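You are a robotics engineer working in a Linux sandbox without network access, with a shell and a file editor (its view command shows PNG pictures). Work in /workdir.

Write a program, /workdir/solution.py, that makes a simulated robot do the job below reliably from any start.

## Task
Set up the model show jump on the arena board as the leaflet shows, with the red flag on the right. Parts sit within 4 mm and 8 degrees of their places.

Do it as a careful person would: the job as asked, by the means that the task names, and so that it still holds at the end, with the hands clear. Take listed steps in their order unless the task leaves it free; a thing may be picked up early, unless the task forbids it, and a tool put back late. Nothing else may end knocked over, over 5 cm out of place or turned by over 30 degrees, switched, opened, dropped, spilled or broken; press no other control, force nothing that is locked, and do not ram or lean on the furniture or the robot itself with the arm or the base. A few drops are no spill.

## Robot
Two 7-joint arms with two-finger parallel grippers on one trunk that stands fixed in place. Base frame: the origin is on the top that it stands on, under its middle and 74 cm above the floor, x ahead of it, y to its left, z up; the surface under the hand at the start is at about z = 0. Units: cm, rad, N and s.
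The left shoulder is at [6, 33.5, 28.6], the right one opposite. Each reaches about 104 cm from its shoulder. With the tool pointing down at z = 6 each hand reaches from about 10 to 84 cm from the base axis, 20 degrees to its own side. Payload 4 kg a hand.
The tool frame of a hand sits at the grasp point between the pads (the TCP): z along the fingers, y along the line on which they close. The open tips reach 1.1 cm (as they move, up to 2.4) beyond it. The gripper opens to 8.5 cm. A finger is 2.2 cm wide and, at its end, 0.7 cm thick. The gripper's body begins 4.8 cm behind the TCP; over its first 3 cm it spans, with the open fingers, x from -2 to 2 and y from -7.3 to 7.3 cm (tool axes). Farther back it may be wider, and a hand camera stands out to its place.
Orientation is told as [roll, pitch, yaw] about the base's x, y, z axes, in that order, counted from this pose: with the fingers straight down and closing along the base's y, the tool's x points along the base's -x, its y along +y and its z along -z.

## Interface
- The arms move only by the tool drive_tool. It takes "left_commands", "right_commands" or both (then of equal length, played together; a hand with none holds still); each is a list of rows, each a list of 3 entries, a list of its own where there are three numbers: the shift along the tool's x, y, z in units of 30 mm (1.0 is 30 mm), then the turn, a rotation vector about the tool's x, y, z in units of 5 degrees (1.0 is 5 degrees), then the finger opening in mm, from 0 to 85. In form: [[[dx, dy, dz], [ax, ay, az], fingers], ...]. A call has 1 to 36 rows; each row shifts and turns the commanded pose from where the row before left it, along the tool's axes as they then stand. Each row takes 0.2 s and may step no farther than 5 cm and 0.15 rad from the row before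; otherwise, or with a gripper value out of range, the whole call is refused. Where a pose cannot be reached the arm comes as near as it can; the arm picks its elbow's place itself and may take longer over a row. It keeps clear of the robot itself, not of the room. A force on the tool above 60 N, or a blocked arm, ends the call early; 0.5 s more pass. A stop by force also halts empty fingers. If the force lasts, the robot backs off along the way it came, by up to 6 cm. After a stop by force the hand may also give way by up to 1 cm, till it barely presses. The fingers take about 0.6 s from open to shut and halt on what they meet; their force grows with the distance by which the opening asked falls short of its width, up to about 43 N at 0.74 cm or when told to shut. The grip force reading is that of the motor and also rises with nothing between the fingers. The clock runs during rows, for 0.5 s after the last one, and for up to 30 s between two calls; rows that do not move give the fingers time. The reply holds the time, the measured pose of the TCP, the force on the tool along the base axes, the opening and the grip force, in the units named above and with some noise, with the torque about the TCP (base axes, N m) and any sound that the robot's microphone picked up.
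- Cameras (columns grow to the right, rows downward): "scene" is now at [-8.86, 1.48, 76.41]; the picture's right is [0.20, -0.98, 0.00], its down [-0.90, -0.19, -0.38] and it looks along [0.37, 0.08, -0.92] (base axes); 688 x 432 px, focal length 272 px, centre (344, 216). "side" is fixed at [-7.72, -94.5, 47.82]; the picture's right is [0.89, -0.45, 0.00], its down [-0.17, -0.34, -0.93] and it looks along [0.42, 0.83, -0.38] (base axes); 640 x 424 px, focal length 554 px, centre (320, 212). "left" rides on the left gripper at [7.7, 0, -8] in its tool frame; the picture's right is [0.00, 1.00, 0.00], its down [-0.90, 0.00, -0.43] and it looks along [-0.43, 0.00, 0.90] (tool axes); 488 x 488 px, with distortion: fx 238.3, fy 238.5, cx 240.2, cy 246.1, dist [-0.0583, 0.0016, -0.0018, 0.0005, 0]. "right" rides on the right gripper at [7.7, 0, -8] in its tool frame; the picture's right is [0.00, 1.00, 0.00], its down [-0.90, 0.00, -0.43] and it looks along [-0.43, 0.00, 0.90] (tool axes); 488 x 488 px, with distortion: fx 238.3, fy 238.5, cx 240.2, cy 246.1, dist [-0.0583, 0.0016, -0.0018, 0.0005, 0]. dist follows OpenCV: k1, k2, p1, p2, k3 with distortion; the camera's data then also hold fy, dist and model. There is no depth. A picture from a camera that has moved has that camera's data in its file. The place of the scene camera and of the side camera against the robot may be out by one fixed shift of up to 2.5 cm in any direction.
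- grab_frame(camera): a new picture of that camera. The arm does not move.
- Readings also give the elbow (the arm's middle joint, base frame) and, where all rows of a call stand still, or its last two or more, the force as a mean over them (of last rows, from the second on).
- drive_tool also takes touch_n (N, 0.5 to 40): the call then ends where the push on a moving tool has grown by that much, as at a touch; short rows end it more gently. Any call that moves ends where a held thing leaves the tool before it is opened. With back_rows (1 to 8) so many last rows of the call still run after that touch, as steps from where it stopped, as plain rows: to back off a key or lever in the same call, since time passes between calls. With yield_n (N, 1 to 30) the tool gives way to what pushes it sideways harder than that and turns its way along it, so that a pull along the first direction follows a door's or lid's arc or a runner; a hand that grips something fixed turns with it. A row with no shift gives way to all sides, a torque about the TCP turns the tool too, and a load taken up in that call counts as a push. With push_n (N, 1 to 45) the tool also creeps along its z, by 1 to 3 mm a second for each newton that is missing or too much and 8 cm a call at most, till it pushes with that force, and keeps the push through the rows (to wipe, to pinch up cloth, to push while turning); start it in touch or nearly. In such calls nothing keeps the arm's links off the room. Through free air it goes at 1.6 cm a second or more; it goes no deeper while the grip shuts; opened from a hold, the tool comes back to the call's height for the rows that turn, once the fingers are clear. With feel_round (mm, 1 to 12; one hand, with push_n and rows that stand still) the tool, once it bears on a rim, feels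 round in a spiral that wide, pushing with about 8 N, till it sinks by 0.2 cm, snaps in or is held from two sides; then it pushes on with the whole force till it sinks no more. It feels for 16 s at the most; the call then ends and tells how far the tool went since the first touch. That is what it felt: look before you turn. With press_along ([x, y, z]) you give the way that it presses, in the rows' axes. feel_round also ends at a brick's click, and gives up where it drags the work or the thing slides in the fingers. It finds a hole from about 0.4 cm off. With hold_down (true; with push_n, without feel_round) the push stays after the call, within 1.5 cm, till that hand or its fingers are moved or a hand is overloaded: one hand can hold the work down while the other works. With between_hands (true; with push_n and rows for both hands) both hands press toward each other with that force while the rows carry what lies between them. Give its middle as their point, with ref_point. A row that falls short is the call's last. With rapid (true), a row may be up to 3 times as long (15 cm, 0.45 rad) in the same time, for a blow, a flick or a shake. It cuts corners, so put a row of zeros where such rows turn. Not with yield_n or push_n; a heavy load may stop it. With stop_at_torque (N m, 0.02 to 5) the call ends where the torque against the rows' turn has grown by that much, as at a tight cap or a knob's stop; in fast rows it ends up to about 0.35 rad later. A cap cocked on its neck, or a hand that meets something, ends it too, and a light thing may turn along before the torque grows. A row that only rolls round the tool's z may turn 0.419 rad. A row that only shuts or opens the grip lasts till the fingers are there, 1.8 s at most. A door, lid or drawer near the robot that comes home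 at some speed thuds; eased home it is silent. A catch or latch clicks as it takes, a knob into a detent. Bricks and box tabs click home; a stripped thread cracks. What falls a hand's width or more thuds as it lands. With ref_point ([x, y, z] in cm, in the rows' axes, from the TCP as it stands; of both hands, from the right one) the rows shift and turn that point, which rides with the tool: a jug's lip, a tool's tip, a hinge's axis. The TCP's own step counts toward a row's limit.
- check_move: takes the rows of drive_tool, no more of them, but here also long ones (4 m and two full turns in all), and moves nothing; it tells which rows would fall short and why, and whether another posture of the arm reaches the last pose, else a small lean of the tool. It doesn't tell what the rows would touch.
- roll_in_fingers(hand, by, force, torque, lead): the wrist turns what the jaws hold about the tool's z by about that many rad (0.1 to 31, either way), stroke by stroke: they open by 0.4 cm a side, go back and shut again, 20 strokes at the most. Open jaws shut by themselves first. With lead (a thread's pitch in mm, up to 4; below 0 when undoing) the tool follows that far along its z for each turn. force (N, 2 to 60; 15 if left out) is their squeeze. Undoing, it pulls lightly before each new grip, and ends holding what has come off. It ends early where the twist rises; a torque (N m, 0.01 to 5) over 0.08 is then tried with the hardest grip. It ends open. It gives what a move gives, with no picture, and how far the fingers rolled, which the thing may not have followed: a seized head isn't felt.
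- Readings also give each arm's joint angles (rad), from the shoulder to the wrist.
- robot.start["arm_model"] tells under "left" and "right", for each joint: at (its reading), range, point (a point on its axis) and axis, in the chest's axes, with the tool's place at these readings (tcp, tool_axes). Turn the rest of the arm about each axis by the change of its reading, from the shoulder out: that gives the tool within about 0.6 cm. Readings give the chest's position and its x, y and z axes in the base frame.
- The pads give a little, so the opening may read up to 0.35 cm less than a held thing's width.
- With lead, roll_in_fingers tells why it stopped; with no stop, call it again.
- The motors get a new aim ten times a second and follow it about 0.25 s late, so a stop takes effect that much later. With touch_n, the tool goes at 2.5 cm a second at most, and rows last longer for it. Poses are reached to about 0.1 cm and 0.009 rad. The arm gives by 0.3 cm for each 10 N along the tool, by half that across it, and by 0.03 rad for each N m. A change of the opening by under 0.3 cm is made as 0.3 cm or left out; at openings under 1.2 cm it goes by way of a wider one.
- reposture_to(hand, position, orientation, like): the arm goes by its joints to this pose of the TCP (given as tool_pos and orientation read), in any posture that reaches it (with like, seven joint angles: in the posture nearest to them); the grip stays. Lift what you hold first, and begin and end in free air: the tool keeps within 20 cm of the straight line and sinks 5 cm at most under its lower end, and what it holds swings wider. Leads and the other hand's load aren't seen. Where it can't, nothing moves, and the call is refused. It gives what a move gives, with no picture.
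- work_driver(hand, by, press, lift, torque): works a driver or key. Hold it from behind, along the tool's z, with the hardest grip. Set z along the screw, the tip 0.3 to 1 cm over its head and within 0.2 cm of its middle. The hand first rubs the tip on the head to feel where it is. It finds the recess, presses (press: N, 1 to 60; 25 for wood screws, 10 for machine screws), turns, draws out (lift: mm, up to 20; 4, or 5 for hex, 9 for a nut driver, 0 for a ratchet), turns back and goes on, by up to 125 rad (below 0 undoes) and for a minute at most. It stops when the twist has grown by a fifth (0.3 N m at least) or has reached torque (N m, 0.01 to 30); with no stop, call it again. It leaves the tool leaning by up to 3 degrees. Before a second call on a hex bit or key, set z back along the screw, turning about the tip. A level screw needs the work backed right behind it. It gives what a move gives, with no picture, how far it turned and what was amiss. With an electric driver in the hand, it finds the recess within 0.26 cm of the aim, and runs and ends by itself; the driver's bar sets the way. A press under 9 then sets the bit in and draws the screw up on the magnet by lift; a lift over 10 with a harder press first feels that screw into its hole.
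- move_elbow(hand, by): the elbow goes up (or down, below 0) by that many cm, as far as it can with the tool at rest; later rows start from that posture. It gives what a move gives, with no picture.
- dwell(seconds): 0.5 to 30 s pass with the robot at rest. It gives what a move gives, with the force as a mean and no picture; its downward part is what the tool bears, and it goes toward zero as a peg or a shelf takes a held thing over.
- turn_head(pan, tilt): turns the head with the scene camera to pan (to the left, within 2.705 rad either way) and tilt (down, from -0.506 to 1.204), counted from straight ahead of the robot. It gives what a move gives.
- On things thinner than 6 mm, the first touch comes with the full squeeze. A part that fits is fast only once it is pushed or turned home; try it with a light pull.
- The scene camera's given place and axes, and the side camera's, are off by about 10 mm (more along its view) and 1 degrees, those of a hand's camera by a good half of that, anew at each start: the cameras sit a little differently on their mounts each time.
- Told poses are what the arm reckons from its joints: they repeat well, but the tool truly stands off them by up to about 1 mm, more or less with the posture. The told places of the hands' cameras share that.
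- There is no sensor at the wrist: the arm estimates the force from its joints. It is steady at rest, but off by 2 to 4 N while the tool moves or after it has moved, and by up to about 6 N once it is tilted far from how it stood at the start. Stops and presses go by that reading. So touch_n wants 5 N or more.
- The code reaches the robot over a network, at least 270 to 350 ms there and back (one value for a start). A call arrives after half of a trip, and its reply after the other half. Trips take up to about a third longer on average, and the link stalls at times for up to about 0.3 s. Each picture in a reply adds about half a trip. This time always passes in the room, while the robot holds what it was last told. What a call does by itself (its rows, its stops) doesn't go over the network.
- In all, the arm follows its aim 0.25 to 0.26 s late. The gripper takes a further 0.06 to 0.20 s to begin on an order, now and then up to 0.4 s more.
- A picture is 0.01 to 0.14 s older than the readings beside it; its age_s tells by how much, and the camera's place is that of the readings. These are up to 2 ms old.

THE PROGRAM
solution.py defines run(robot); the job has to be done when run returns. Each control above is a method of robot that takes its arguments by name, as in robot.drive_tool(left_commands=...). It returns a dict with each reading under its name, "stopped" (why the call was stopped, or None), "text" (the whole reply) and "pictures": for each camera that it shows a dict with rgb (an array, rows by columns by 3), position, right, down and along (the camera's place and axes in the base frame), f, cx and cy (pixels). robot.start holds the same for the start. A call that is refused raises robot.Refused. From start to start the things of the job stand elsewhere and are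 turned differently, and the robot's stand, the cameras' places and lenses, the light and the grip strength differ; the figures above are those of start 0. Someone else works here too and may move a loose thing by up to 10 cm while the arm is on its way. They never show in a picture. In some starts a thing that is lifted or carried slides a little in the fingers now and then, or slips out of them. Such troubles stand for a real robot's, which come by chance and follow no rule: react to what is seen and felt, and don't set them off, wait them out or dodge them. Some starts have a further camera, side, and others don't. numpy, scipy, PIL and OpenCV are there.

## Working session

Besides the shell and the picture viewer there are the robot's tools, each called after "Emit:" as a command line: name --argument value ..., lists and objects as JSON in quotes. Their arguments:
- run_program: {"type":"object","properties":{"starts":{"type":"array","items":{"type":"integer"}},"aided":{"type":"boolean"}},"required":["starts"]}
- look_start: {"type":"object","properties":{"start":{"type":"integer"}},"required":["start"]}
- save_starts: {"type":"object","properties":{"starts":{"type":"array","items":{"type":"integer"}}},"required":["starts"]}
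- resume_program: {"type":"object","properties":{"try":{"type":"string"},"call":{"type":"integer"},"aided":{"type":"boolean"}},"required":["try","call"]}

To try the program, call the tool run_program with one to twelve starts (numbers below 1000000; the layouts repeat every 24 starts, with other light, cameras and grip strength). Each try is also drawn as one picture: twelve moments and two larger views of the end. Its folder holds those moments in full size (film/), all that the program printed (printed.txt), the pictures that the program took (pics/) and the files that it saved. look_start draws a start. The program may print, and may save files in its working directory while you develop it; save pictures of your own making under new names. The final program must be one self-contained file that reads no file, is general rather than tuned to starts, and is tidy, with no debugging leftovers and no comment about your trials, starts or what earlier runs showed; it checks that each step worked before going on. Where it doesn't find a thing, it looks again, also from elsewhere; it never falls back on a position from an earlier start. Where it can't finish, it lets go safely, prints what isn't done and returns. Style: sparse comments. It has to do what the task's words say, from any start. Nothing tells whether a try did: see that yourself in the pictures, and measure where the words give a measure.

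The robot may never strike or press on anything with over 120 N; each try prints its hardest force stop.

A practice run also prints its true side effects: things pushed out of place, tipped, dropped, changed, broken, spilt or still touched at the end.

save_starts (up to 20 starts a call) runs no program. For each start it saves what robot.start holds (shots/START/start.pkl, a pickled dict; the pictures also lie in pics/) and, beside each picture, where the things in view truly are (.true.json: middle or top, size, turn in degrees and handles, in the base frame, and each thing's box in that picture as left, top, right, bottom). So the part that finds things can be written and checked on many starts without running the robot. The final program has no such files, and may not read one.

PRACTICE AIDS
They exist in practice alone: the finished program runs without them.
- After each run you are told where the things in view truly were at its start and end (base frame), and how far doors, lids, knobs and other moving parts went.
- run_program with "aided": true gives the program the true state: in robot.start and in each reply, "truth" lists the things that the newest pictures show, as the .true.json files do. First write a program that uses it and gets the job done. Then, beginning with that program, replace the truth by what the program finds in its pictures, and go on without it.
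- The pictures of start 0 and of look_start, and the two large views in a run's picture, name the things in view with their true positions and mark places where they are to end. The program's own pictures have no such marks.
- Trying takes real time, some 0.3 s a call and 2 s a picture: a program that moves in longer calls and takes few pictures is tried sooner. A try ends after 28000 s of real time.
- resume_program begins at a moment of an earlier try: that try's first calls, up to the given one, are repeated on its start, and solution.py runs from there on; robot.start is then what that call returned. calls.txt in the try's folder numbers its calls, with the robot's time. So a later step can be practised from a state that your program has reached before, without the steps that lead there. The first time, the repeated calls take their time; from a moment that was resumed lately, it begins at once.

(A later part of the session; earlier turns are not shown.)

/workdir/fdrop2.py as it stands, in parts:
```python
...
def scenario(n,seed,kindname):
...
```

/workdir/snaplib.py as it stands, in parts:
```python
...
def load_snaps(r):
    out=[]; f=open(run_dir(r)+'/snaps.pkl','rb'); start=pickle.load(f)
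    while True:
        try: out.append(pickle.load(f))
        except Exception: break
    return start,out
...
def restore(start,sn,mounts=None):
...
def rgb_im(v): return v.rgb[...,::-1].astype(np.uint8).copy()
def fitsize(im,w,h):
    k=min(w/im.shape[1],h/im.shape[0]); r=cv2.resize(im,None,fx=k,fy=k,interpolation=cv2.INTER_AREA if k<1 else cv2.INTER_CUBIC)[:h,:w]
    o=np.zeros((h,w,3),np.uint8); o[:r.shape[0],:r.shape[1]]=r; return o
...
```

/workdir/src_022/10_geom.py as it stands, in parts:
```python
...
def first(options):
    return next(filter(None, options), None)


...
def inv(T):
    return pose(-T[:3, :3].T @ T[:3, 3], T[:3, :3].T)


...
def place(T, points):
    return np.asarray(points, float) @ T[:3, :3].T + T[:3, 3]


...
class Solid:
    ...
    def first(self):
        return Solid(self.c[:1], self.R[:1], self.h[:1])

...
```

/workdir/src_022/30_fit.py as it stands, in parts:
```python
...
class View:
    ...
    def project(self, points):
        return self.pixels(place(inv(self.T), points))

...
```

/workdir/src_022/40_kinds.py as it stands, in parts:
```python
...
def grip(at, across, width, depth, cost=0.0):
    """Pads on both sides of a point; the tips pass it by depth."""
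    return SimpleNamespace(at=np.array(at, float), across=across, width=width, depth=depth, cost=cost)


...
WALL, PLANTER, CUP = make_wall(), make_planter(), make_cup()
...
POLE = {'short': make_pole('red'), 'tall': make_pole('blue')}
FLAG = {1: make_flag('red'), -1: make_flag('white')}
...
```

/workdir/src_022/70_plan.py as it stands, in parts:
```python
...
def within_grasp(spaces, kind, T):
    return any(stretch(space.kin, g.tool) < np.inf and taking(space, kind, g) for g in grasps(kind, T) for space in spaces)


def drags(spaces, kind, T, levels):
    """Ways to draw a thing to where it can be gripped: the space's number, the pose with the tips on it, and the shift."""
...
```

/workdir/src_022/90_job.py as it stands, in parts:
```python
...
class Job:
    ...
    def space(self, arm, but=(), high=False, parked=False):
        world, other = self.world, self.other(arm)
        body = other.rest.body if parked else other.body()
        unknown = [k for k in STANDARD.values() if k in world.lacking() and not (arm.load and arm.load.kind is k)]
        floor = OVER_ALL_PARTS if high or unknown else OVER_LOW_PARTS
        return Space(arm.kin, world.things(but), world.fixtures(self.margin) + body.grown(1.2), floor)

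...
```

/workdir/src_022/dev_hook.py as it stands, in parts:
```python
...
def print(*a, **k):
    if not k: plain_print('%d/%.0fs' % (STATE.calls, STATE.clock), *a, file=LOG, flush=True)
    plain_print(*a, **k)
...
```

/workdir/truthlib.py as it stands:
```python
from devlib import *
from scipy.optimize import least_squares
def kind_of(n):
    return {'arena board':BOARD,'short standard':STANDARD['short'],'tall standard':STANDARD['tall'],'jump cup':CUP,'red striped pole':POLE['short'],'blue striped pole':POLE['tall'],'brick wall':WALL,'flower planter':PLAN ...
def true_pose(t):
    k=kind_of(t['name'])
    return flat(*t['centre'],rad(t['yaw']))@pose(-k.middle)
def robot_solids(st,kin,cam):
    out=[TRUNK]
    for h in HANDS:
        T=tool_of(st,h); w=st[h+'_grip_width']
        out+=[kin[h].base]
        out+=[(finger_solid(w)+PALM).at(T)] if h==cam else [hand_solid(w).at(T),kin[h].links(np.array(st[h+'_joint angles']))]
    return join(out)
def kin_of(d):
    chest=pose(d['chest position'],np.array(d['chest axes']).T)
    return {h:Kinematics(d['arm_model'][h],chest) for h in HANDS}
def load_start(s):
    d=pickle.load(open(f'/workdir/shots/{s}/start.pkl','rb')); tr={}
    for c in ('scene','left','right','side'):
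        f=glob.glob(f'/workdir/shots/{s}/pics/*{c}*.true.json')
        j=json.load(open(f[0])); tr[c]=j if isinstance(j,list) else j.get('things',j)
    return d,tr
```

```bash
cd /workdir && export OMP_NUM_THREADS=1 && cat /tmp/a.txt | cut -c1-150; cat fdrop2.py; cat src/60_motion.py
```

```text
"""Planner test: a part lies somewhere on the board; with uncovering."""
from fake import *
def scenario(n,seed,kindname):
    rng=np.random.default_rng(1000*n+seed); f,job=make(n); w=job.world; job.busy=job.arms[0]
    for a in job.arms: job.park(a)
    cand=[i for i,s in enumerate(w.slots) if i>2 and (kindname is None or kindname in s.kind.name)]
    i=int(rng.choice(cand)); kind=w.slots[i].kind
    for s in w.slots[:i]:
        s.filled=True; ts=[t for t in w.loose if t.kind is s.kind]
        if ts: w.remove(ts[0])
    ts=[t for t in w.loose if t.kind is kind]
    if not ts: return None
    for s in w.slots[i+1:]:
        if s.kind is kind and len(ts)>1: s.filled=True; w.remove(ts.pop())
    w.remove(ts[0])
    for _ in range(2000):
        p=place(w.board,[rng.uniform(-15.5,15.5),rng.uniform(-8,8),0]); R=kind.rests[rng.integers(len(kind.rests))]
        if kind in STANDARD.values(): R=kind.rests[1]
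        T=flat(p[0],p[1],0,rng.uniform(0,6.3))@kind.resting(R,BOARD_TOP+0.02)
        if kind.solid.at(T).gap(w.things()+w.fixtures(0)+job.arms[0].kin.base+job.arms[1].kin.base,1)>=0: break
    else: return None
    w.loose.append(Thing(kind,T,0.1)); return f,job,kind,T,i
def trial(n,seed,kindname=None):
    sc=scenario(n,seed,kindname)
    if not sc: return
    f,job,kind,T,i=sc; w=job.world; log=[]; t0=time.time(); ok=False
    for it in range(12):
        slots=first([s for s in step if not s.filled] for step in w.steps)
        if not slots or w.slots.index(slots[0])>i and slots[0].kind is not kind: ok=True; break
        try:
            things=[t for t in w.loose if t.kind is slots[0].kind]
            plan=job.choose(things,slots)
            if plan is None:
                t=things[0]; T0=t.T
                if job.drag_clear(t): log.append('DRAG%.0f'%apart(T0,t.T)); continue
                plan=first(map(job.uncovering,things))
            if plan is None: raise Trouble('no way')
            log.append('%s%s%s:%s%.0f'%('OFF-' if plan.thing.slot else '','' if plan.thing.kind is kind else plan.thing.kind.name,'' if plan.goal.kind else '>S%.0f'%plan.goal.T[2,2],plan.arm.name[0],np.degrees(np.arccos(-plan.grasp.tool[2,2]))))
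            if plan.thing.slot: plan.thing.slot.filled=False; w.loose.append(plan.thing)
            carry(f,job,plan,log)
        except Trouble as e:
            log.append('TROUBLE %s'%e); break
    print(n,seed,'ok  ' if ok else 'FAIL',kind.name,'up',T[2,:3].round(0)+0,place(inv(w.board),place(T,kind.middle))[:2].round(),'cpu %.0f'%(time.time()-t0),' '.join(log),flush=True)
if __name__=='__main__':
    seeds=range(int(sys.argv[1]),int(sys.argv[2])); kn=sys.argv[3] if len(sys.argv)>3 else None
    for seed in seeds:
        for n in range(24): trial(n,seed,kn)


# ---------------------------------------------------------------- moving an arm

SWINGS = np.array([0, 0.4, -0.4, 0.8, -0.8])
FOLDED = np.array([-0.35, 0, 2.1, 0, 1.7])
OVER_LOW_PARTS, OVER_ALL_PARTS = 8.0, 19.0


def line(A, B, step):
    count = int(max(1, np.ceil(apart(A, B) / step), np.ceil(angle(A, B) / 0.12)))
    return [between(A, B, (i + 1) / count) for i in range(count)]


def swept(solid, poses):
    return join([solid.at(T) for T in poses])


class Space:
    """What an arm keeps clear of: the things on the bench, fixtures with their margins, and on its way a floor."""

    def __init__(self, kin, things, fixtures, floor):
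        self.kin, self.things, self.fixtures, self.floor = kin, things, fixtures, floor
        self.column = fixtures + kin.base.grown(0.8)

    def arm_gap(self, q):
        """The least room that the links have at rows of joint angles, beyond what they should."""
        ends, t = self.kin.bones(q), np.linspace(0, 1, 10)[:, None]
        points = ends[:, :-1, None] * (1 - t) + ends[:, 1:, None] * t
        radii = np.broadcast_to(LINK_RADII[:, None], points.shape[:-1]).ravel()
        tools = self.kin.chain(q)[0]
        upper_arm = (points[:, 0] - tools[:, None, :3, 3]) @ tools[:, :3, :3]
        points = points.reshape(-1, 3)
        return min((self.fixtures.distance(points) - radii).min(), (self.things.distance(points) - radii).min() - 2,
                   (points[:, 2] - radii).min() - 3, HAND_BODY.distance(upper_arm.reshape(-1, 3)).min() - LINK_RADII[0] - 1)

    def arm_fits(self, q, room, slack=0.0):
        return self.kin.room(q).min() >= room and self.arm_gap(q) >= slack

    def postures(self, poses):
        """Joint angles that reach all the poses, for each swing of the elbow that does; the best first."""
        q, room = self.kin.solve(np.tile(poses, (len(SWINGS), 1, 1)), np.repeat(SWINGS, len(poses)))
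        q, room = q.reshape(len(SWINGS), -1, 7), room.reshape(len(SWINGS), -1).min(1)
        costs = 0.5 * np.abs(SWINGS) + 4 * np.maximum(0.4 - room, 0) + 5 * np.maximum(np.abs(q[:, 0, 0]) - 2.1, 0)
        for i in np.argsort(costs):
            if room[i] > 0.12 and np.ptp(q[i], axis=0).max() < 1.6 and self.arm_fits(q[i], 0.12):
                yield q[i], costs[i]

    def joint_line(self, a, b, step):
        tools = self.kin.chain(np.linspace(a, b, 9))[0]
        count = max(max(apart(A, B) / step, angle(A, B) / 0.125) for A, B in zip(tools, tools[1:]))
        return np.linspace(a, b, 2 + int(max(8 * count, np.abs(b - a).max() / 0.14)))[1:]

    def detour(self, ups, downs, clear, trail):
        """Grows ways from both ends, through random and earlier postures, till two meet; gives their ends and the stops."""
        along, fold, spread = CHANCE.uniform([0, -0.5, 0.05], [1, 2, 0.6], (900, 3)).T[..., None]
        stops = ups[0].q + along * (downs[0].q - ups[0].q)
        stops[:, 1:6] += np.clip(fold, 0, 1) * (FOLDED - stops[:, 1:6])
        stops += CHANCE.normal(0, spread * [1, 0.7, 1, 0.7, 1, 0.7, 2])
        trees = [[(end, [end.q]) for end in ends] for ends in (ups, downs)]
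        for stop in filter(lambda stop: clear(stop, stop), [*stops[:60], *trail[::-1], *stops[60:]]):
            tries = [sorted(tree, key=lambda way: np.linalg.norm(way[1][-1] - stop))[:2] + tree[-1:] for tree in trees]
            ways = [first(way for way in some if clear(way[1][-1], stop)) for some in tries]
            if all(ways):
                return ways[0][0], ways[1][0], ways[0][1] + [stop] + ways[1][1][::-1]
            for tree, way in zip(trees, ways):
                tree += [(way[0], way[1] + [stop])] if way else []

    def route(self, q, start, q_goal, goal, solid, step, trail):
        """A way in three parts: poses up, legs of joint angles across, and poses down.

        An arm that is too stretched to rise above the floor climbs on its way.
        """
        slack = min(0, solid.at(start).gap(self.column, 0), self.arm_gap(q[None])) - 0.1
        steepest = max(-0.7, start[2, 2], goal[2, 2]) + 0.1

        def rise(q, T, height, beside, above=2):
            lift = height - lowest(solid.at(T))
            poses = line(T, shifted(T, lift * Z), step) if lift > 0.3 else []
            if poses:
                rows, hands = self.kin.follow(q, poses), swept(solid, poses)
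                if hands.gap(self.column, 0) < slack or hands.gap(self.things, 1) < beside or not self.arm_fits(rows, 0.03, slack):
                    return None
                q, T = rows[-1], poses[-1]
            return SimpleNamespace(poses=poses, q=q, T=T) if solid.at(T).gap(self.things, 2) >= above else None

        def clear(a, b):
            rows = self.joint_line(a, b, step)
            tools = self.kin.chain(rows)[0]
            if tools[:, 2, 2].max() > steepest or not self.arm_fits(rows, 0.03, slack):
                return False
            hands = swept(solid, tools)
            lows = hands.corners()[..., 2].reshape(len(tools), -1).min(1)
            slope = lowest(solid.at(ups[0].T)) + 0.3 * np.linalg.norm((tools - ups[0].T)[:, :3, 3], axis=1)
            return (lows > np.minimum(self.floor, slope)).all() and hands.gap(self.things, 2) >= 2 and hands.gap(self.column, 0) >= slack

        levels = [(rise(q, start, h, -np.inf), rise(q_goal, goal, h, 0.5)) for h in np.arange(self.floor + 1, 36, 3)]
        ups, downs = ([end for end in ends if end] for ends in zip(*levels))
        ups = ups or [first(rise(q, start, h, -np.inf, -np.inf) for h in np.arange(35, -9, -1.5))]
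        way = first((up, down, [up.q, down.q]) for up, down in levels if up and down and clear(up.q, down.q))
        way = way or downs and self.detour(ups, downs, clear, trail)
        if way:
            up, down, stops = way
            return up.poses, [self.joint_line(a, b, step) for a, b in zip(stops, stops[1:])], down.poses[::-1] + [goal]


class Arm:
    """One arm: what it was last told, what it reads and what it holds."""

    def __init__(self, robot, name):
        start = robot.start
        self.robot, self.name = robot, name
        self.kin = Kinematics(start['arm_model'][name], pose(start['chest position'], np.array(start['chest axes']).T))
        self.read(start)
        self.aim, self.opening, self.mount = self.tool, min(self.width, 8.5), np.eye(4)
        self.load = self.hold = self.rest = self.bound_for = None
        self.bumps, self.trail = 0, []

    def read(self, reply):
        R = Rotation.from_euler('xyz', reply[self.name + '_orientation']).as_matrix() @ DOWN
        self.tool = pose(reply[self.name + '_tool_pos'], R)
        self.q = np.array(reply[self.name + '_joint angles'])
        self.width = reply[self.name + '_grip_width']
        self.force = np.array(reply[self.name + '_contact_force'])

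    def body(self):
        return join([self.kin.base, self.kin.links(self.q), hand_solid(self.width).at(self.tool)])

    def carried(self):
        hand = hand_solid(self.width)
        return hand + self.load.kind.solid.at(self.hold) if self.load else hand

    def call(self, control, may_stop=False, **arguments):
        try:
            reply = getattr(self.robot, control)(**arguments)
        except self.robot.Refused as refusal:
            raise Trouble(f'{control} was refused: {refusal}')
        self.read(reply)
        if reply['stopped']:
            self.aim = pose(self.tool[:3, 3], self.aim[:3, :3])
        astray = apart(self.aim, self.tool) > 0.25 or angle(self.aim, self.tool) > rad(0.8)
        self.aim = between(self.aim, self.tool, 1.0 if astray else 0.3)
        if self.load and self.width < self.opening + 0.25:
            raise Trouble(f'the {self.load.kind.name} slipped out of the fingers')
        if reply['stopped'] and not may_stop:
            self.bumps += 1
            raise (Trouble if self.bumps < 3 else Halt)(f"the {self.name} arm {reply['stopped']}")
        return bool(reply['stopped'])

    def drive(self, poses, **options):
        """Runs rows through the poses; tells whether a touch ended them."""
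        for i in range(0, len(poses), 36):
            batch = poses[i:i + 36]
            steps = [inv(A) @ B for A, B in zip([self.aim] + batch, batch)]
            rows = [[(S[:3, 3] / 3).tolist(), (rotvec(S[:3, :3]) / rad(5)).tolist(), float(10 * self.opening)] for S in steps]
            self.aim = batch[-1]
            if self.call('drive_tool', bool(options), **{self.name + '_commands': rows}, **options):
                return True
            if not options and (apart(self.tool, batch[-1]) > 1 or angle(self.tool, batch[-1]) > rad(4)):
                raise Trouble(f'the {self.name} arm fell short')
        return False

    def move(self, T, step=3.0, **options):
        return self.drive(line(self.aim, T, step), **options)

    def set_fingers(self, opening):
        self.opening = float(np.clip(opening, 0, 8.5))
        self.drive([self.aim] * 3)

    def reposture(self, like):
        self.aim = T = self.kin.chain(like[None])[0][0]
        turn = Rotation.from_matrix(T[:3, :3] @ DOWN).as_euler('xyz')
        self.call('reposture_to', hand=self.name, position=T[:3, 3].tolist(), orientation=turn.tolist(), like=like.tolist())

    def travel(self, goal, space, onward=()):
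        """Goes to a pose by a clear way, arriving in a posture that can go on to the onward poses."""
        solid, step = self.carried(), 3.2 if self.load else 4.5
        self.bound_for = onward[0] if onward else goal
        for q, _ in itertools.islice(space.postures(np.array([goal, *onward])), 2):
            way = space.route(self.q, self.aim, q[0], goal, solid, step, self.trail)
            if way:
                break
        else:
            raise Trouble(f'no clear way for the {self.name} arm')
        up, legs, down = way
        stops = [q for leg in legs for q in leg[::-6][::-1]]
        self.trail = self.trail[-60:] + [legs[0][0], *stops]
        poses = up + up[-1:] + list(self.kin.chain(np.vstack(legs))[0]) + down
        ahead = [T for A, B in zip([goal, *onward], onward) for T in line(A, B, 3)]
        tracked = self.kin.follow(self.q, poses + ahead)
        slack = min(0, space.arm_gap(self.q[None])) - 0.1
        room = min(0.1, self.kin.room(self.q[None])[0] - 0.03)
        if abs(tracked[-1, 2]) < 1.1 and space.arm_fits(tracked, room, slack):
            self.drive(poses)
            return
        self.drive(up)
        for q in stops:
            self.reposture(q)
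        self.drive(down)
```

```bash
cd /workdir && export OMP_NUM_THREADS=1 && cat > u5.py <<'EOF'
from snaplib import *
start,sns=load_snaps('runs/038_start1307')
ims=[]
for i in (118,119,120,121,122,123):
    sn=sns[i]; job,arm,v=restore(start,sn)
    u=np.clip(v.project(np.array([[47.5,3,1.5]]))[0].astype(int),0,487); im=cv2.copyMakeBorder(rgb_im(v),70,70,70,70,0)[u[1]:u[1]+140,u[0]:u[0]+140]
    ims.append(fitsize(im,500,500)); print(i,[(t['centre'],t['yaw'],{k:t[k] for k in t if k not in('centre','yaw','name','box','handles')}) for t in sn['truth'] if t['name']=='white flag'])
cv2.imwrite('v/a.png',np.vstack([np.hstack(ims[:3]),np.hstack(ims[3:])]))
EOF
python u5.py; grep "triangulate\|drag_clear (" runs/038_start1307/log.txt | cut -c1-160 | tail -12
```

```text
118 [([46.8, 4.0, 1.7], 59.0, {'size': [4.0, 2.1, 6.0], 'tilt': 77, 'foot_top_z': [0.0, 3.4]})]
119 [([46.8, 4.0, 1.7], 59.0, {'size': [4.0, 2.1, 6.0], 'tilt': 77, 'foot_top_z': [0.0, 3.4]})]
120 [([46.8, 4.0, 1.7], 59.0, {'size': [4.0, 2.1, 6.0], 'tilt': 77, 'foot_top_z': [0.0, 3.4]})]
121 [([46.8, 4.0, 1.7], 59.0, {'size': [4.0, 2.1, 6.0], 'tilt': 77, 'foot_top_z': [0.0, 3.4]})]
122 [([46.8, 4.0, 1.7], 59.0, {'size': [4.0, 2.1, 6.0], 'tilt': 77, 'foot_top_z': [0.0, 3.4]})]
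123 [([46.8, 4.0, 1.7], 59.0, {'size': [4.0, 2.1, 6.0], 'tilt': 77, 'foot_top_z': [0.0, 3.4]})]
177/440s triangulate ('tall standard', '[43.73 41.23  0.58] y167.9 t0.0', 'up 1.00', [0.68, 0.85, 0.75], 'lead 1.00') (2.7s)
357/889s triangulate ('white flag', '[48.83  1.65  1.06] y58.6 t76.5', 'up 0.23', [0.86, 0.84, 0.9], 'lead 1.00') (2.1s)
364/926s drag_clear (True, 'white flag', '[51.6   2.8   1.06] y58.6 t76.5') (1.2s)
370/943s triangulate ('white flag', '[48.99  1.67  1.31] y58.8 t90.0', 'up 0.00', [0.76, 0.54, 0.72], 'lead 0.99') (2.1s)
370/943s drag_clear (False, 'white flag', '[48.99  1.67  1.31] y58.8 t90.0') (3.4s)
372/957s drag_clear (False, 'white flag', '[48.52  1.96  1.04] y58.3 t90.0') (4.5s)
374/971s drag_clear (False, 'white flag', '[48.74  1.81  1.04] y60.4 t90.0') (4.3s)
376/986s drag_clear (False, 'white flag', '[48.91  1.69  1.04] y53.7 t90.0') (5.1s)
378/1000s drag_clear (False, 'white flag', '[48.95  1.78  1.04] y59.5 t90.0') (4.5s)
380/1017s drag_clear (False, 'white flag', '[49.04  1.49  1.04] y61.2 t90.0') (5.1s)
382/1036s drag_clear (False, 'white flag', '[49.35  1.45  1.04] y55.6 t90.0') (5.3s)
385/1059s drag_clear (False, 'white flag', '[49.2   1.2   1.04] y56.7 t90.0') (5.8s)
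```

View /workdir/v/a.png

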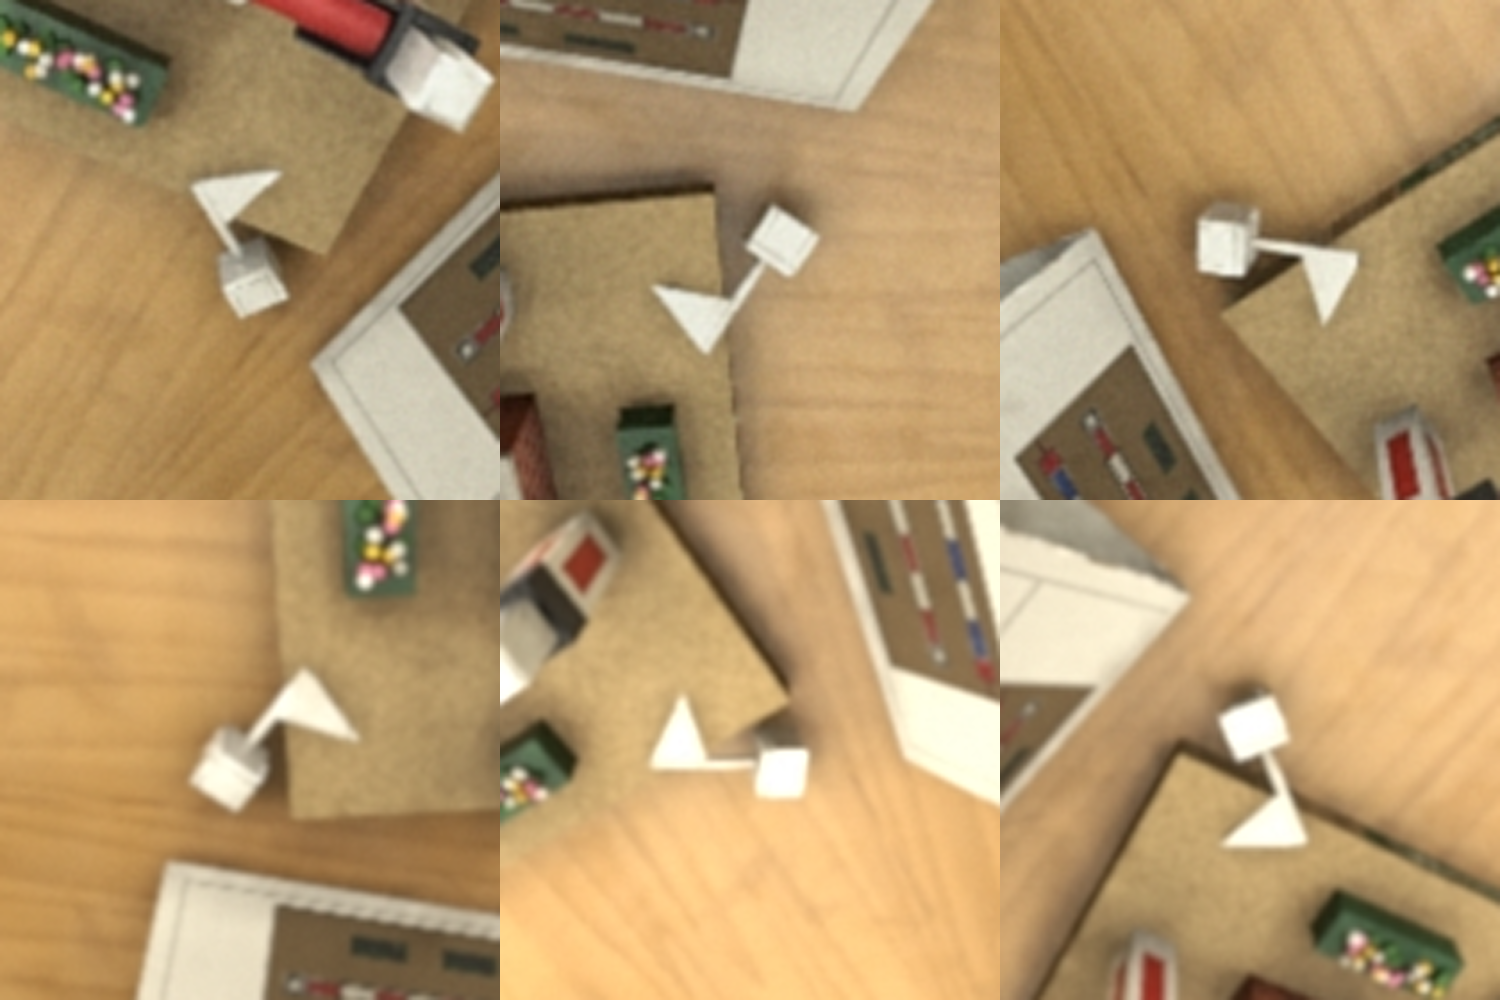

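```bash
cd /workdir && export OMP_NUM_THREADS=1 && cat /tmp/a.txt | cut -c1-150; grep -l "drag_clear (True" runs/*/log.txt; cat fake.py; (timeout 500 python fdrop2.py 0 1 flag > /tmp/f1.txt 2>&1 &) ; timeout 500 python fdrop2.py 0 1 cup > /tmp/f2.txt 2>&1; cat /tmp/f1.txt /tmp/f2.txt | cut -c1-170
```

```text
runs/022_start3/log.txt
runs/023_start55/log.txt
runs/023_start56/log.txt
runs/024_start59/log.txt
runs/031_start1120/log.txt
runs/038_start1307/log.txt
"""Kinematic stand-in: tests planning and routes with the true layout."""
from truthlib import *
import truthlib, devlib
SM=pickle.load(open('/workdir/startmounts.pkl','rb'))
class Fake:
    class Refused(Exception): pass
    def __init__(s,n):
        s.start,s.tr=load_start(n); s.kin=kin_of(s.start); s.st={k:v for k,v in s.start.items() if k!='pictures'}
        s.T={h:tool_of(s.st,h) for h in HANDS}; s.clock=0; s.nrep=0; s.job=None; s.minroom=9
    def put(s,h,T,q):
        s.T[h]=T; s.st[h+'_tool_pos']=T[:3,3].tolist(); s.st[h+'_orientation']=Rotation.from_matrix(T[:3,:3]@DOWN).as_euler('xyz').tolist(); s.st[h+'_joint angles']=q.tolist()
    def drive_tool(s,**kw):
        h='left' if 'left_commands' in kw else 'right'; rows=kw[h+'_commands']; assert 1<=len(rows)<=36
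        T=s.T[h]; P=[]
        for d,a,g in rows:
            assert np.linalg.norm(d)*3<=5.0 and np.linalg.norm(a)*rad(5)<=0.15,(d,a)
            T=T@pose(np.array(d)*3,spin(np.array(a)*rad(5))); P.append(T)
        q=s.kin[h].follow(np.array(s.st[h+'_joint angles']),P); r=s.kin[h].room(q).min(); s.minroom=min(s.minroom,r)
        s.put(h,T,q[-1]); s.clock+=0.2*len(rows)+0.9
        s.st[h+'_grip_width']=max(g/10,s.width.get(h,0)); s.st['stopped']='touch' if kw.get('touch_n')==5 else None
        return s.st
    width={}
    def reposture_to(s,hand,position,orientation,like):
        s.clock+=1+np.abs(np.array(like)-s.st[hand+'_joint angles']).max()/0.33; s.nrep+=1
        s.put(hand,pose(position,Rotation.from_euler('xyz',orientation).as_matrix()@DOWN),np.array(like)); return s.st
def layout(f,n):
    things={}
    for c in f.tr:
        for t in f.tr[c]:
            if 'centre' in t and kind_of(t['name']): things[(t['name'],tuple(np.round(t['centre'],0)))]=t
    return [(kind_of(t['name']),true_pose(t)) for t in things.values()]
def make(n):
    f=Fake(n); f.width={}; job=Job(f); w=job.world
    for k,T in layout(f,n):
        if k is BOARD: w.board=T
        else:
            if k not in POLE.values() and k not in STANDARD.values(): T[2,3]=0
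            w.loose.append(Thing(k,T,0.1))
    v=View(f.start['pictures']['scene'],SM[n,'scene']); v.robot=robot_solids(f.start,f.kin,'scene').grown(0.6)
    w.see_room(v); job.overview=v
    job.margin=1.2
    for a in job.arms: job.choose_rest(a)
    return f,job
def carry(f,job,plan,log):
    arm,tool=plan.arm,plan.grasp.tool; w=job.world
    job.use(arm); arm.opening=max(plan.opening,5)
    arm.travel(backed_off(tool),job.space(arm),[tool]+lift_poses(tool))
    f.width[arm.name]=plan.grasp.width; job.study=lambda a,t,h: h; job.take(plan)
    g=plan.goal; t=g.T@plan.turn@inv(arm.hold)
    arm.travel(shifted(t,g.hover*Z),job.space(arm),[t]); arm.move(t)
    kind=arm.load.kind; arm.width=plan.grasp.width
    job.let_go(arm); f.width[arm.name]=0
    if g.kind: g.filled=True
    else: w.loose.append(Thing(kind,g.T@plan.turn,0.1))
def test(n,verbose=False):
    f,job=make(n); w=job.world; log=[]; t00=time.time()
    job.busy=job.arms[0]
    for a in job.arms: job.park(a)
    log.append('rest %s'%[a.rest.T[:2,3].round() for a in job.arms][1])
    for it in range(40):
        slots=next(filter(None,([s for s in st if not s.filled] for st in w.steps)),None)
        if slots is None: break
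        t0=time.time()
        try:
            plan=job.choose([t for t in w.loose if t.kind is slots[0].kind],slots)
            if plan is None: raise Trouble('no way')
            tilt=np.degrees(np.arccos(-plan.grasp.tool[2,2]))
            tag='%s%s:%s%.0f'%(plan.thing.kind.name.split()[-1][:4],'' if plan.goal.kind else '>STAGE',plan.arm.name[0],tilt)+('(c%.1f)'%plan.cost if plan.cost>3 else '')
            log.append(tag); r0=f.nrep
            carry(f,job,plan,log)
            if f.nrep>r0: log[-1]+='*'
            if time.time()-t0>6: log[-1]+='[%.0fs]'%(time.time()-t0)
        except Trouble as e:
            log.append('TROUBLE %s'%e); break
    print(n,'done' if slots is None else 'FAIL','sim %.0f cpu %.0f room %.2f'%(f.clock,time.time()-t00,f.minroom),' '.join(log),flush=True)
    return f,job
if __name__=='__main__':
    for n in (map(int,sys.argv[1:]) if sys.argv[1:] else range(24)): test(n)
0 0 FAIL white flag up [1. 0. 0.] [1. 7.] cpu 37 OFF-blue pole>S1:l0 OFF-blue pole:l0 TROUBLE no way
1 0 FAIL red flag up [ 0. -1.  0.] [ 1. -5.] cpu 9 TROUBLE no way
2 0 ok   red flag up [-1.  0.  0.] [ 1. -7.] cpu 3 >S1:l24 :l0
3 0 ok   white flag up [1. 0. 0.] [10. -7.] cpu 33 >S0:l12 >S1:l53 :l12
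4 0 ok   white flag up [ 0. -1.  0.] [13. -4.] cpu 28 >S0:r12 >S1:l53 :l0
5 0 FAIL red flag up [0. 0. 1.] [-4.  5.] cpu 33 OFF-blue pole>S1:l0 OFF-blue pole:l0 TROUBLE no way
6 0 FAIL white flag up [0. 0. 1.] [-6. -3.] cpu 9 TROUBLE no way
7 0 ok   white flag up [ 0. -1.  0.] [10.  7.] cpu 23 >S0:l24 >S1:l53 :l0
8 0 ok   red flag up [1. 0. 0.] [10. -7.] cpu 23 >S0:l12 >S1:l53 :l0
9 0 FAIL white flag up [1. 0. 0.] [-11.   1.] cpu 6 TROUBLE no way
10 0 FAIL red flag up [0. 0. 1.] [-10.   5.] cpu 2 TROUBLE no way
11 0 ok   white flag up [1. 0. 0.] [14. -7.] cpu 1 :l37
12 0 FAIL red flag up [1. 0. 0.] [9. 5.] cpu 5 TROUBLE no way
13 0 FAIL white flag up [-1.  0.  0.] [7. 4.] cpu 5 TROUBLE no way
14 0 FAIL white flag up [1. 0. 0.] [2. 6.] cpu 17 OFF-blue pole>S1:l12 OFF-blue pole:r12 TROUBLE no way
15 0 ok   red flag up [0. 0. 1.] [-2.  4.] cpu 3 :l45
16 0 FAIL red flag up [ 0. -1.  0.] [5. 5.] cpu 39 OFF-red pole>S1:l0 OFF-red pole:l0 TROUBLE no way
17 0 FAIL red flag up [-1.  0.  0.] [10.  3.] cpu 5 TROUBLE no way
18 0 FAIL red flag up [0. 1. 0.] [-9.  2.] cpu 3 TROUBLE no way
19 0 ok   red flag up [-1.  0.  0.] [12. -6.] cpu 2 >S0:l0 :l12
20 0 ok   white flag up [ 0. -1.  0.] [12. -8.] cpu 13 >S0:l0 :l53
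21 0 ok   white flag up [0. 1. 0.] [14.  4.] cpu 6 >S0:r37 :r37
22 0 FAIL red flag up [1. 0. 0.] [-11.  -4.] cpu 4 TROUBLE no way
23 0 FAIL red flag up [1. 0. 0.] [15.  4.] cpu 5 TROUBLE no way
0 0 ok   cup up [-1.  0.  0.] [10.  7.] cpu 23 >S0:l24 >S1:l53 :l0
1 0 ok   cup up [0. 1. 0.] [2. 6.] cpu 25 >S0:l0 :r45
2 0 FAIL cup up [ 0. -1.  0.] [11.  3.] cpu 7 TROUBLE no way
3 0 ok   cup up [1. 0. 0.] [10. -7.] cpu 32 >S0:l0 :l45
4 0 ok   cup up [ 0. -1.  0.] [13. -4.] cpu 26 >S0:r12 >S1:l53 :l0
5 0 ok   cup up [0. 0. 1.] [-4.  5.] cpu 7 >S1:l0 :l0
6 0 ok   cup up [1. 0. 0.] [ 6. -8.] cpu 14 >S0:l37 :r45
7 0 ok   cup up [ 0. -1.  0.] [10.  7.] cpu 17 >S0:r37 :l45
8 0 ok   cup up [-1.  0.  0.] [10. -7.] cpu 44 >S0:l12 >S1:l53 :l0
9 0 FAIL cup up [1. 0. 0.] [-11.   1.] cpu 9 TROUBLE no way
10 0 ok   cup up [0. 0. 1.] [-10.   5.] cpu 4 DRAG3 :l24
11 0 ok   cup up [-1.  0.  0.] [14. -7.] cpu 28 >S0:l0 :r53
12 0 ok   cup up [-1.  0.  0.] [9. 5.] cpu 15 >S0:l24 :r45
```

```bash
cd /workdir && export OMP_NUM_THREADS=1 && cat > u6.py <<'EOF'
from fdrop2 import *
import copy
def opts(n,seed,kn):
    sc=scenario(n,seed,kn)
    if not sc: return
    f,job,kind,T,i=sc; w=job.world; thing=w.loose[-1]
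    def sp(gone): return [job.space(a,[thing,*gone],parked=True) for a in job.arms]
    F=[s for s in w.slots if s.filled]
    light=[s for s in F if s.kind in (PLANTER,*POLE.values(),*FLAG.values())]
    wall=light+[s for s in F if s.kind is WALL]
    k2=copy.copy(kind)
    if 'flag' in kn: k2.grips=kind.grips+[grip((0,0,2.8),Y,0.3,0.5),grip((0,0,2.8),X,0.3,0.5),grip((0.9,0,4.9),Y,0.2,0.6),grip((2,0,4.9),Y,0.2,0.3)]
    r={}
    r['direct']=within_grasp(sp([]),kind,T)
    if not r['direct']:
        r['thin']=within_grasp(sp([]),k2,T)
        r['drag']=first(drags(sp([]),kind,T,w.levels)) is not None
        r['light']=within_grasp(sp(light),kind,T)
        r['light+thin']=within_grasp(sp(light),k2,T)
        if not r['light']: r['light+drag']=first(drags(sp(light),kind,T,w.levels)) is not None
        r['wall']=within_grasp(sp(wall),kind,T)
        r['all']=within_grasp(sp(F),kind,T)
    print(n,seed,kind.name,'up',T[2,:3].round(0)+0,place(inv(w.board),place(T,kind.middle))[:2].round(),[k for k in r if r[k]],flush=True)
for seed in range(int(sys.argv[1]),int(sys.argv[2])):
    for n in range(24): opts(n,seed,sys.argv[3])
EOF
(timeout 560 python u6.py 0 2 flag > /tmp/f1.txt 2>&1 &) ; timeout 560 python u6.py 0 2 cup > /tmp/f2.txt 2>&1; cat /tmp/f1.txt /tmp/f2.txt | grep -v "'direct'" | cut -c1-170; grep -c direct /tmp/f1.txt /tmp/f2.txt; grep -h -A2 "drag_clear (True" runs/022_start3/log.txt runs/023_start5[56]/log.txt runs/024_start59/log.txt runs/031_start1120/log.txt | grep "drag_clear (" | cut -c1-120
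```

```text
0 0 white flag up [1. 0. 0.] [1. 7.] ['thin', 'light', 'light+thin', 'wall', 'all']
1 0 red flag up [ 0. -1.  0.] [ 1. -5.] ['light', 'light+thin', 'wall', 'all']
5 0 red flag up [0. 0. 1.] [-4.  5.] ['light', 'light+thin', 'wall', 'all']
6 0 white flag up [0. 0. 1.] [-6. -3.] ['thin', 'light+thin', 'light+drag', 'wall', 'all']
9 0 white flag up [1. 0. 0.] [-11.   1.] ['all']
10 0 red flag up [0. 0. 1.] [-10.   5.] ['thin', 'light+thin', 'light+drag', 'wall', 'all']
12 0 red flag up [1. 0. 0.] [9. 5.] ['thin', 'light+thin', 'light+drag', 'all']
13 0 white flag up [-1.  0.  0.] [7. 4.] ['light+drag', 'wall', 'all']
14 0 white flag up [1. 0. 0.] [2. 6.] ['light', 'light+thin', 'wall', 'all']
16 0 red flag up [ 0. -1.  0.] [5. 5.] ['light', 'light+thin', 'wall', 'all']
17 0 red flag up [-1.  0.  0.] [10.  3.] ['all']
18 0 red flag up [0. 1. 0.] [-9.  2.] ['light+drag', 'wall', 'all']
22 0 red flag up [1. 0. 0.] [-11.  -4.] ['light+drag', 'wall', 'all']
23 0 red flag up [1. 0. 0.] [15.  4.] ['thin', 'light+thin', 'all']
1 1 white flag up [1. 0. 0.] [-15.  -5.] ['thin', 'light+thin', 'light+drag', 'all']
2 1 red flag up [ 0. -1.  0.] [-9. -0.] ['wall', 'all']
3 1 red flag up [-1.  0.  0.] [10.  5.] ['drag', 'light+drag', 'all']
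4 1 white flag up [1. 0. 0.] [6. 6.] ['thin', 'light+thin', 'light+drag', 'all']
5 1 red flag up [-1.  0.  0.] [-0.  8.] ['light', 'light+thin', 'wall', 'all']
6 1 white flag up [0. 0. 1.] [12.  2.] ['all']
8 1 red flag up [ 0. -1.  0.] [-1.  7.] ['light', 'light+thin', 'wall', 'all']
9 1 red flag up [1. 0. 0.] [10. -5.] ['thin', 'light+thin', 'light+drag', 'all']
2 0 cup up [ 0. -1.  0.] [11.  3.] ['all']
9 0 cup up [1. 0. 0.] [-11.   1.] ['all']
10 0 cup up [0. 0. 1.] [-10.   5.] ['drag', 'light+drag', 'all']
13 0 cup up [ 0.  0. -1.] [7. 4.] ['drag', 'light+drag', 'wall', 'all']
17 0 cup up [ 0.  0. -1.] [10.  3.] ['drag', 'light+drag', 'wall', 'all']
21 0 cup up [-1.  0.  0.] [13.  4.] ['all']
23 0 cup up [1. 0. 0.] [15.  4.] ['all']
2 1 cup up [1. 0. 0.] [-2. -3.] ['drag', 'light+drag', 'wall', 'all']
3 1 cup up [ 0.  0. -1.] [10.  5.] ['drag', 'light+drag', 'wall', 'all']
6 1 cup up [0. 0. 1.] [12.  2.] ['all']
7 1 cup up [ 0. -1.  0.] [-10.  -2.] ['drag', 'light+drag', 'wall', 'all']
10 1 cup up [1. 0. 0.] [ 4. -3.] ['light+drag', 'wall', 'all']
12 1 cup up [0. 1. 0.] [11. -3.] ['drag', 'light', 'light+thin', 'wall', 'all']
15 1 cup up [ 0.  0. -1.] [-7.  5.] ['drag', 'light+drag', 'wall', 'all']
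18 1 cup up [ 0. -1.  0.] [11.  1.] ['all']
20 1 cup up [0. 0. 1.] [9. 7.] ['drag', 'light+drag', 'all']
/tmp/f1.txt:12
/tmp/f2.txt:32
461/1374s drag_clear (True, 'white flag', '[49.33  8.95  1.35] y-96.1 t79.9') (1.7s)
281/868s drag_clear (True, 'tall standard', '[35.78 20.4   2.85] y-4.8 t90.0') (3.6s)
497/1689s drag_clear (True, 'cup', '[17.48 -3.47  1.08] y12.6 t90.0') (0.8s)
135/449s drag_clear (True, 'planter', '[41.17  8.34  1.11] y-24.2 t90.0') (0.8s)
529/1690s drag_clear (True, 'red flag', '[46.6   6.38  2.84] y159.7 t90.0') (0.7s)
326/888s drag_clear (True, 'white flag', '[ 45.86 -11.05   0.  ] y-80.5 t0.0') (0.6s)
```

```bash
cd /workdir && for r in 022_start3 023_start55 023_start56 024_start59 031_start1120; do echo == $r; grep "triangulate\|drag_clear" runs/$r/log.txt | grep -B7 -A1 "drag_clear (True" | grep -v travel | cut -c1-135; done; cat src/20_arm.py | sed -n '/def finger_solid/,/^class/p' | head -60; sed -n '/def gap/,/def /p' src/10_geom.py
```

```text
== 022_start3
455/1343s triangulate ('white flag', '[51.52  6.87  1.35] y-96.1 t79.9', 'up -0.17', [0.89, 0.88, 0.85], 'lead 1.00') (2.0s)
458/1366s     drive l drag_clear>move 16 [50.67  6.97  5.27] y-149.9 t0.3 err [-0.02  0.01  0.03] 0.27 w 0.0 F [0.8, -1.3, 2.3] q [ 0.1
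459/1369s     drive l drag_clear>move 10 [50.73  6.95  4.52] y-149.8 t0.2 err [ 0.04 -0.01  0.38] 0.30 w 0.0 F [-0.1, -0.3, 3.3] q [ 0.
460/1372s     drive l drag_clear>move 8 [48.54  9.03  4.53] y-149.9 t0.2 err [-0.07 -0.04  0.11] 0.13 w 0.0 F [-0.5, -1.7, 4.2] q [ 0.1
461/1374s     drive l approach>drag_clear 7 [48.52  9.1  13.49] y-149.9 t0.1 err [-0.07  0.05  0.04] 0.14 w 0.0 F [0.7, 0.3, 1.6] q [ 0
461/1374s drag_clear (True, 'white flag', '[49.33  8.95  1.35] y-96.1 t79.9') (1.7s)
467/1388s triangulate ('white flag', '[50.07  8.46  1.14] y-96.3 t90.0', 'up 0.00', [0.81, 0.84, 0.9], 'lead 1.00') (2.2s)
== 023_start55
223/698s triangulate ('short standard', '[ -7.94 -14.08   0.98] y-89.7 t90.0', 'up -0.00', [0.86, 0.84, 0.79], 'lead 1.00') (1.9s)
259/786s triangulate ('tall standard', '[35.78 26.31  2.85] y-4.8 t90.0', 'up -0.00', [0.76, 0.87, 0.98], 'lead 1.00') (2.8s)
278/859s     drive l drag_clear>move 16 [35.31 20.79  7.07] y90.0 t24.9 err [-0.02 -0.04  0.05] 0.26 w 0.0 F [1.1, -0.7, 3.2] q [ 0.8  
279/862s     drive l drag_clear>move 10 [35.31 20.96  6.42] y90.0 t24.9 err [-0.02 -0.12  0.45] 0.26 w 0.0 F [0.5, 1.1, 1.9] q [ 0.8  0
280/866s     drive l drag_clear>move 16 [35.31 15.05  6.43] y90.0 t25.0 err [0.   0.09 0.11] 0.10 w 0.0 F [1.7, 3.8, 6.5] q [ 0.9  0.7 
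281/868s     drive l approach>drag_clear 7 [35.32 11.38 14.51] y89.9 t24.8 err [-0.   -0.02 -0.05] 0.17 w 0.0 F [-1.5, 1.8, 1.0] q [ 0.
281/868s drag_clear (True, 'tall standard', '[35.78 20.4   2.85] y-4.8 t90.0') (3.6s)
287/881s triangulate ('tall standard', '[35.8  22.11  2.85] y34.2 t90.0', 'up -0.00', [0.97, 0.82, 0.84], 'lead 1.00') (2.9s)
--
489/1645s triangulate ('cup', '[20.44 -3.6   1.08] y12.6 t90.0', 'up 0.00', [0.78, 0.78, 0.76], 'lead 0.77') (2.6s)
494/1682s     drive l drag_clear>move 16 [20.42 -4.32  7.3 ] y179.8 t0.2 err [0.09 0.07 0.03] 0.31 w 0.0 F [0.3, 0.6, 4.0] q [ 0.8  0.6
495/1684s     drive l drag_clear>move 10 [20.37 -4.43  6.7 ] y179.8 t0.2 err [ 0.04 -0.04  0.53] 0.28 w 0.0 F [0.1, 3.6, 6.4] q [ 0.9  
496/1687s     drive l drag_clear>move 8 [17.41 -4.3   6.78] y179.9 t0.2 err [0.04 0.13 0.18] 0.21 w 0.0 F [-0.2, 2.1, 6.9] q [ 0.9  0.6
497/1689s     drive l approach>drag_clear 7 [17.42 -4.37 15.64] y179.9 t0.1 err [ 0.04  0.03 -0.01] 0.19 w 0.0 F [-0.3, 2.5, 0.1] q [ 0
497/1689s drag_clear (True, 'cup', '[17.48 -3.47  1.08] y12.6 t90.0') (0.8s)
503/1705s triangulate ('cup', '[20.22 -3.7   1.08] y158.8 t90.0', 'up 0.00', [0.67, 0.65, 0.7], 'lead 0.53') (2.6s)
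== 023_start56
81/232s triangulate ('planter', '[37.45  6.75  0.1 ] y-24.5 t0.0', 'up 1.00', [0.89, 0.79, 0.83], 'lead 1.00') (0.5s)
126/402s triangulate ('planter', '[38.3   8.37  1.09] y-24.8 t90.0', 'up 0.00', [0.94, 0.93, 0.85], 'lead 0.80') (0.7s)
132/441s     drive l drag_clear>move 16 [37.78  7.43  5.24] y179.9 t0.1 err [-0.03 -0.    0.03] 0.16 w 0.0 F [0.4, 0.5, -0.3] q [ 0.1  
133/444s     drive l drag_clear>move 10 [37.81  7.47  4.57] y179.9 t0.1 err [-0.    0.04  0.46] 0.16 w 0.0 F [0.5, 0.8, 0.4] q [ 0.1  0
134/447s     drive l drag_clear>move 8 [40.74  7.42  4.55] y179.9 t0.3 err [-0.07 -0.05  0.08] 0.24 w 0.0 F [-0.7, 0.6, 2.9] q [ 0.1  0
135/449s     drive l approach>drag_clear 7 [40.73  7.44 13.54] y180.0 t0.1 err [-0.06 -0.03  0.05] 0.07 w 0.0 F [0.9, -0.4, -1.5] q [ 0
135/449s drag_clear (True, 'planter', '[41.17  8.34  1.11] y-24.2 t90.0') (0.8s)
144/466s triangulate ('planter', '[39.6   8.36  1.09] y-24.3 t90.0', 'up 0.00', [0.95, 0.88, 0.83], 'lead 0.89') (1.0s)
== 024_start59
520/1647s drag_clear (False, 'red flag', '[43.66  6.28  2.84] y160.2 t90.0') (0.5s)
522/1655s drag_clear (False, 'red flag', '[43.68  6.29  2.84] y160.7 t90.0') (0.6s)
526/1683s     drive l drag_clear>move 16 [43.9   7.1   6.94] y-120.0 t0.2 err [-0.07  0.01  0.08] 0.23 w 0.0 F [0.0, 1.4, 1.8] q [ 0.4 
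527/1686s     drive l drag_clear>move 10 [44.03  7.06  6.25] y-120.0 t0.3 err [ 0.06 -0.03  0.49] 0.29 w 0.0 F [-1.8, 1.9, 2.0] q [ 0.5
528/1688s     drive l drag_clear>move 8 [46.96  7.14  6.13] y-120.0 t0.3 err [-0.07  0.08 -0.02] 0.20 w 0.0 F [-1.2, 2.0, 0.7] q [ 0.4 
529/1690s     drive l approach>drag_clear 7 [46.93  7.11 15.25] y-120.0 t0.2 err [-0.08  0.05  0.11] 0.10 w 0.0 F [-2.1, 1.0, 0.3] q [ 
529/1690s drag_clear (True, 'red flag', '[46.6   6.38  2.84] y159.7 t90.0') (0.7s)
535/1702s triangulate ('red flag', '[43.85  6.45  2.84] y159.3 t90.0', 'up 0.00', [0.92, 0.91, 0.98], 'lead 0.67') (1.8s)
== 031_start1120
323/880s     drive l drag_clear>move 16 [ 43.01 -10.85   9.04] y-119.7 t24.8 err [-0.06  0.11 -0.13] 0.31 w 0.0 F [-0.7, 1.3, 0.8] q [ 
324/883s     drive l drag_clear>move 9 [ 43.   -11.02   8.62] y-120.2 t24.8 err [0.06 0.16 0.49] 0.26 w 0.0 F [-1.5, 0.3, 1.0] q [ 0.2 
325/885s     drive l drag_clear>move 8 [ 45.92 -10.88   8.44] y-120.2 t24.8 err [-0.08  0.14 -0.08] 0.19 w 0.0 F [-1.2, -0.3, 1.7] q [ 
326/888s     drive l approach>drag_clear 7 [47.81 -7.79 16.66] y-120.3 t24.8 err [ 0.04  0.09 -0.05] 0.22 w 0.0 F [-2.0, 0.4, -0.1] q [
326/888s drag_clear (True, 'white flag', '[ 45.86 -11.05   0.  ] y-80.5 t0.0') (0.6s)
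332/900s triangulate ('white flag', '[ 42.67 -13.14   2.85] y-1.2 t90.0', 'up 0.00', [0.62, 0.41, 0.25], 'lead 0.38') (2.0s)
def finger_solid(opening):
    tip, inner, boxes = tip_reach(opening), opening / 2, []
    for s in (1, -1):
        boxes += [box(2.2, (s * inner, s * (inner + 0.7)), (tip - 3.75, tip)),
                  box(2.0, (s * (inner + 0.6), s * (inner + 1.35)), (tip - 4.2, tip - 0.4)),
                  box(2.9, (s * (inner + 0.05), s * (inner + 3.0)), (tip - 5.6, tip - 3.9)),
                  beam((0, s * (inner + 2.5), tip - 4.5),
                       (0, s * (5.5 + 0.13 * opening), -6.8 - 0.2 * opening), 3.2, 1.6),
                  beam((0, s * (inner + 0.7), tip - 5.2), (0, s * 1.3, -8.6), 3.9, 1.3)]
    return join(boxes)


PALM = box(4.0, 5.0, (-6.5, -4.8)) + box(4.2, 11.0, (-9.6, -6.3))
HAND_BODY = join([PALM, drum(3.8, (-22.0, -8.8)), box((-5.7, -3.0), 3.4, (-11.9, -8.1)),
                  box((3.5, 6.8), 1.8, (-12.7, -10.0)), box((6.3, 10.0), 3.0, (-11.7, -7.9)),
                  box((3.0, 8.3), 9.6, (-16.8, -14.3))])
TRUNK = join([drum(5.1, (0, 5.5)), drum(3.8, (5.5, 9.5)), box((-7, 7.6), 5.2, (9.0, 11.7)),
              drum(3.8, (9.0, 13.0), x=-8.0), beam((0, 0, 11), (-16.2, 0, 78), 3.4, 4.4)])
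LINK_RADII = np.array([5.2, 5.0, 4.1])
CAMERA_AT, CAMERA_ALONG = np.array([7.7, 0, -8]), np.array([-0.433, 0, 0.901])


def hand_solid(opening):
    return finger_solid(opening) + HAND_BODY


def turns(axis, angles):
    return Rotation.from_rotvec(np.outer(angles, axis)).as_matrix()


class Kinematics:
    def gap(self, other, far=6.0):
        """A lower bound on the distance to another solid; below 0 where they overlap."""
        d = other.c - self.c[:, None]
        reach = np.linalg.norm(self.h, axis=1)[:, None] + np.linalg.norm(other.h, axis=1)
        i, j = np.nonzero(np.linalg.norm(d, axis=2) < reach + far)
        if not len(i):
            return far
        A, B = self.R[i].transpose(0, 2, 1), other.R[j].transpose(0, 2, 1)
        axes = np.concatenate([A, B, np.cross(A[:, :, None], B[:, None]).reshape(-1, 9, 3)], 1)
        axes = unit(axes)
        gaps = (np.abs(axes @ d[i, j][..., None]) - np.abs(axes @ self.R[i]) @ self.h[i][..., None]
                - np.abs(axes @ other.R[j]) @ other.h[j][..., None])[..., 0]
        gaps[np.linalg.norm(axes, axis=2) < 0.5] = -np.inf
        return min(far, gaps.max(1).min())


def join(solids):
```

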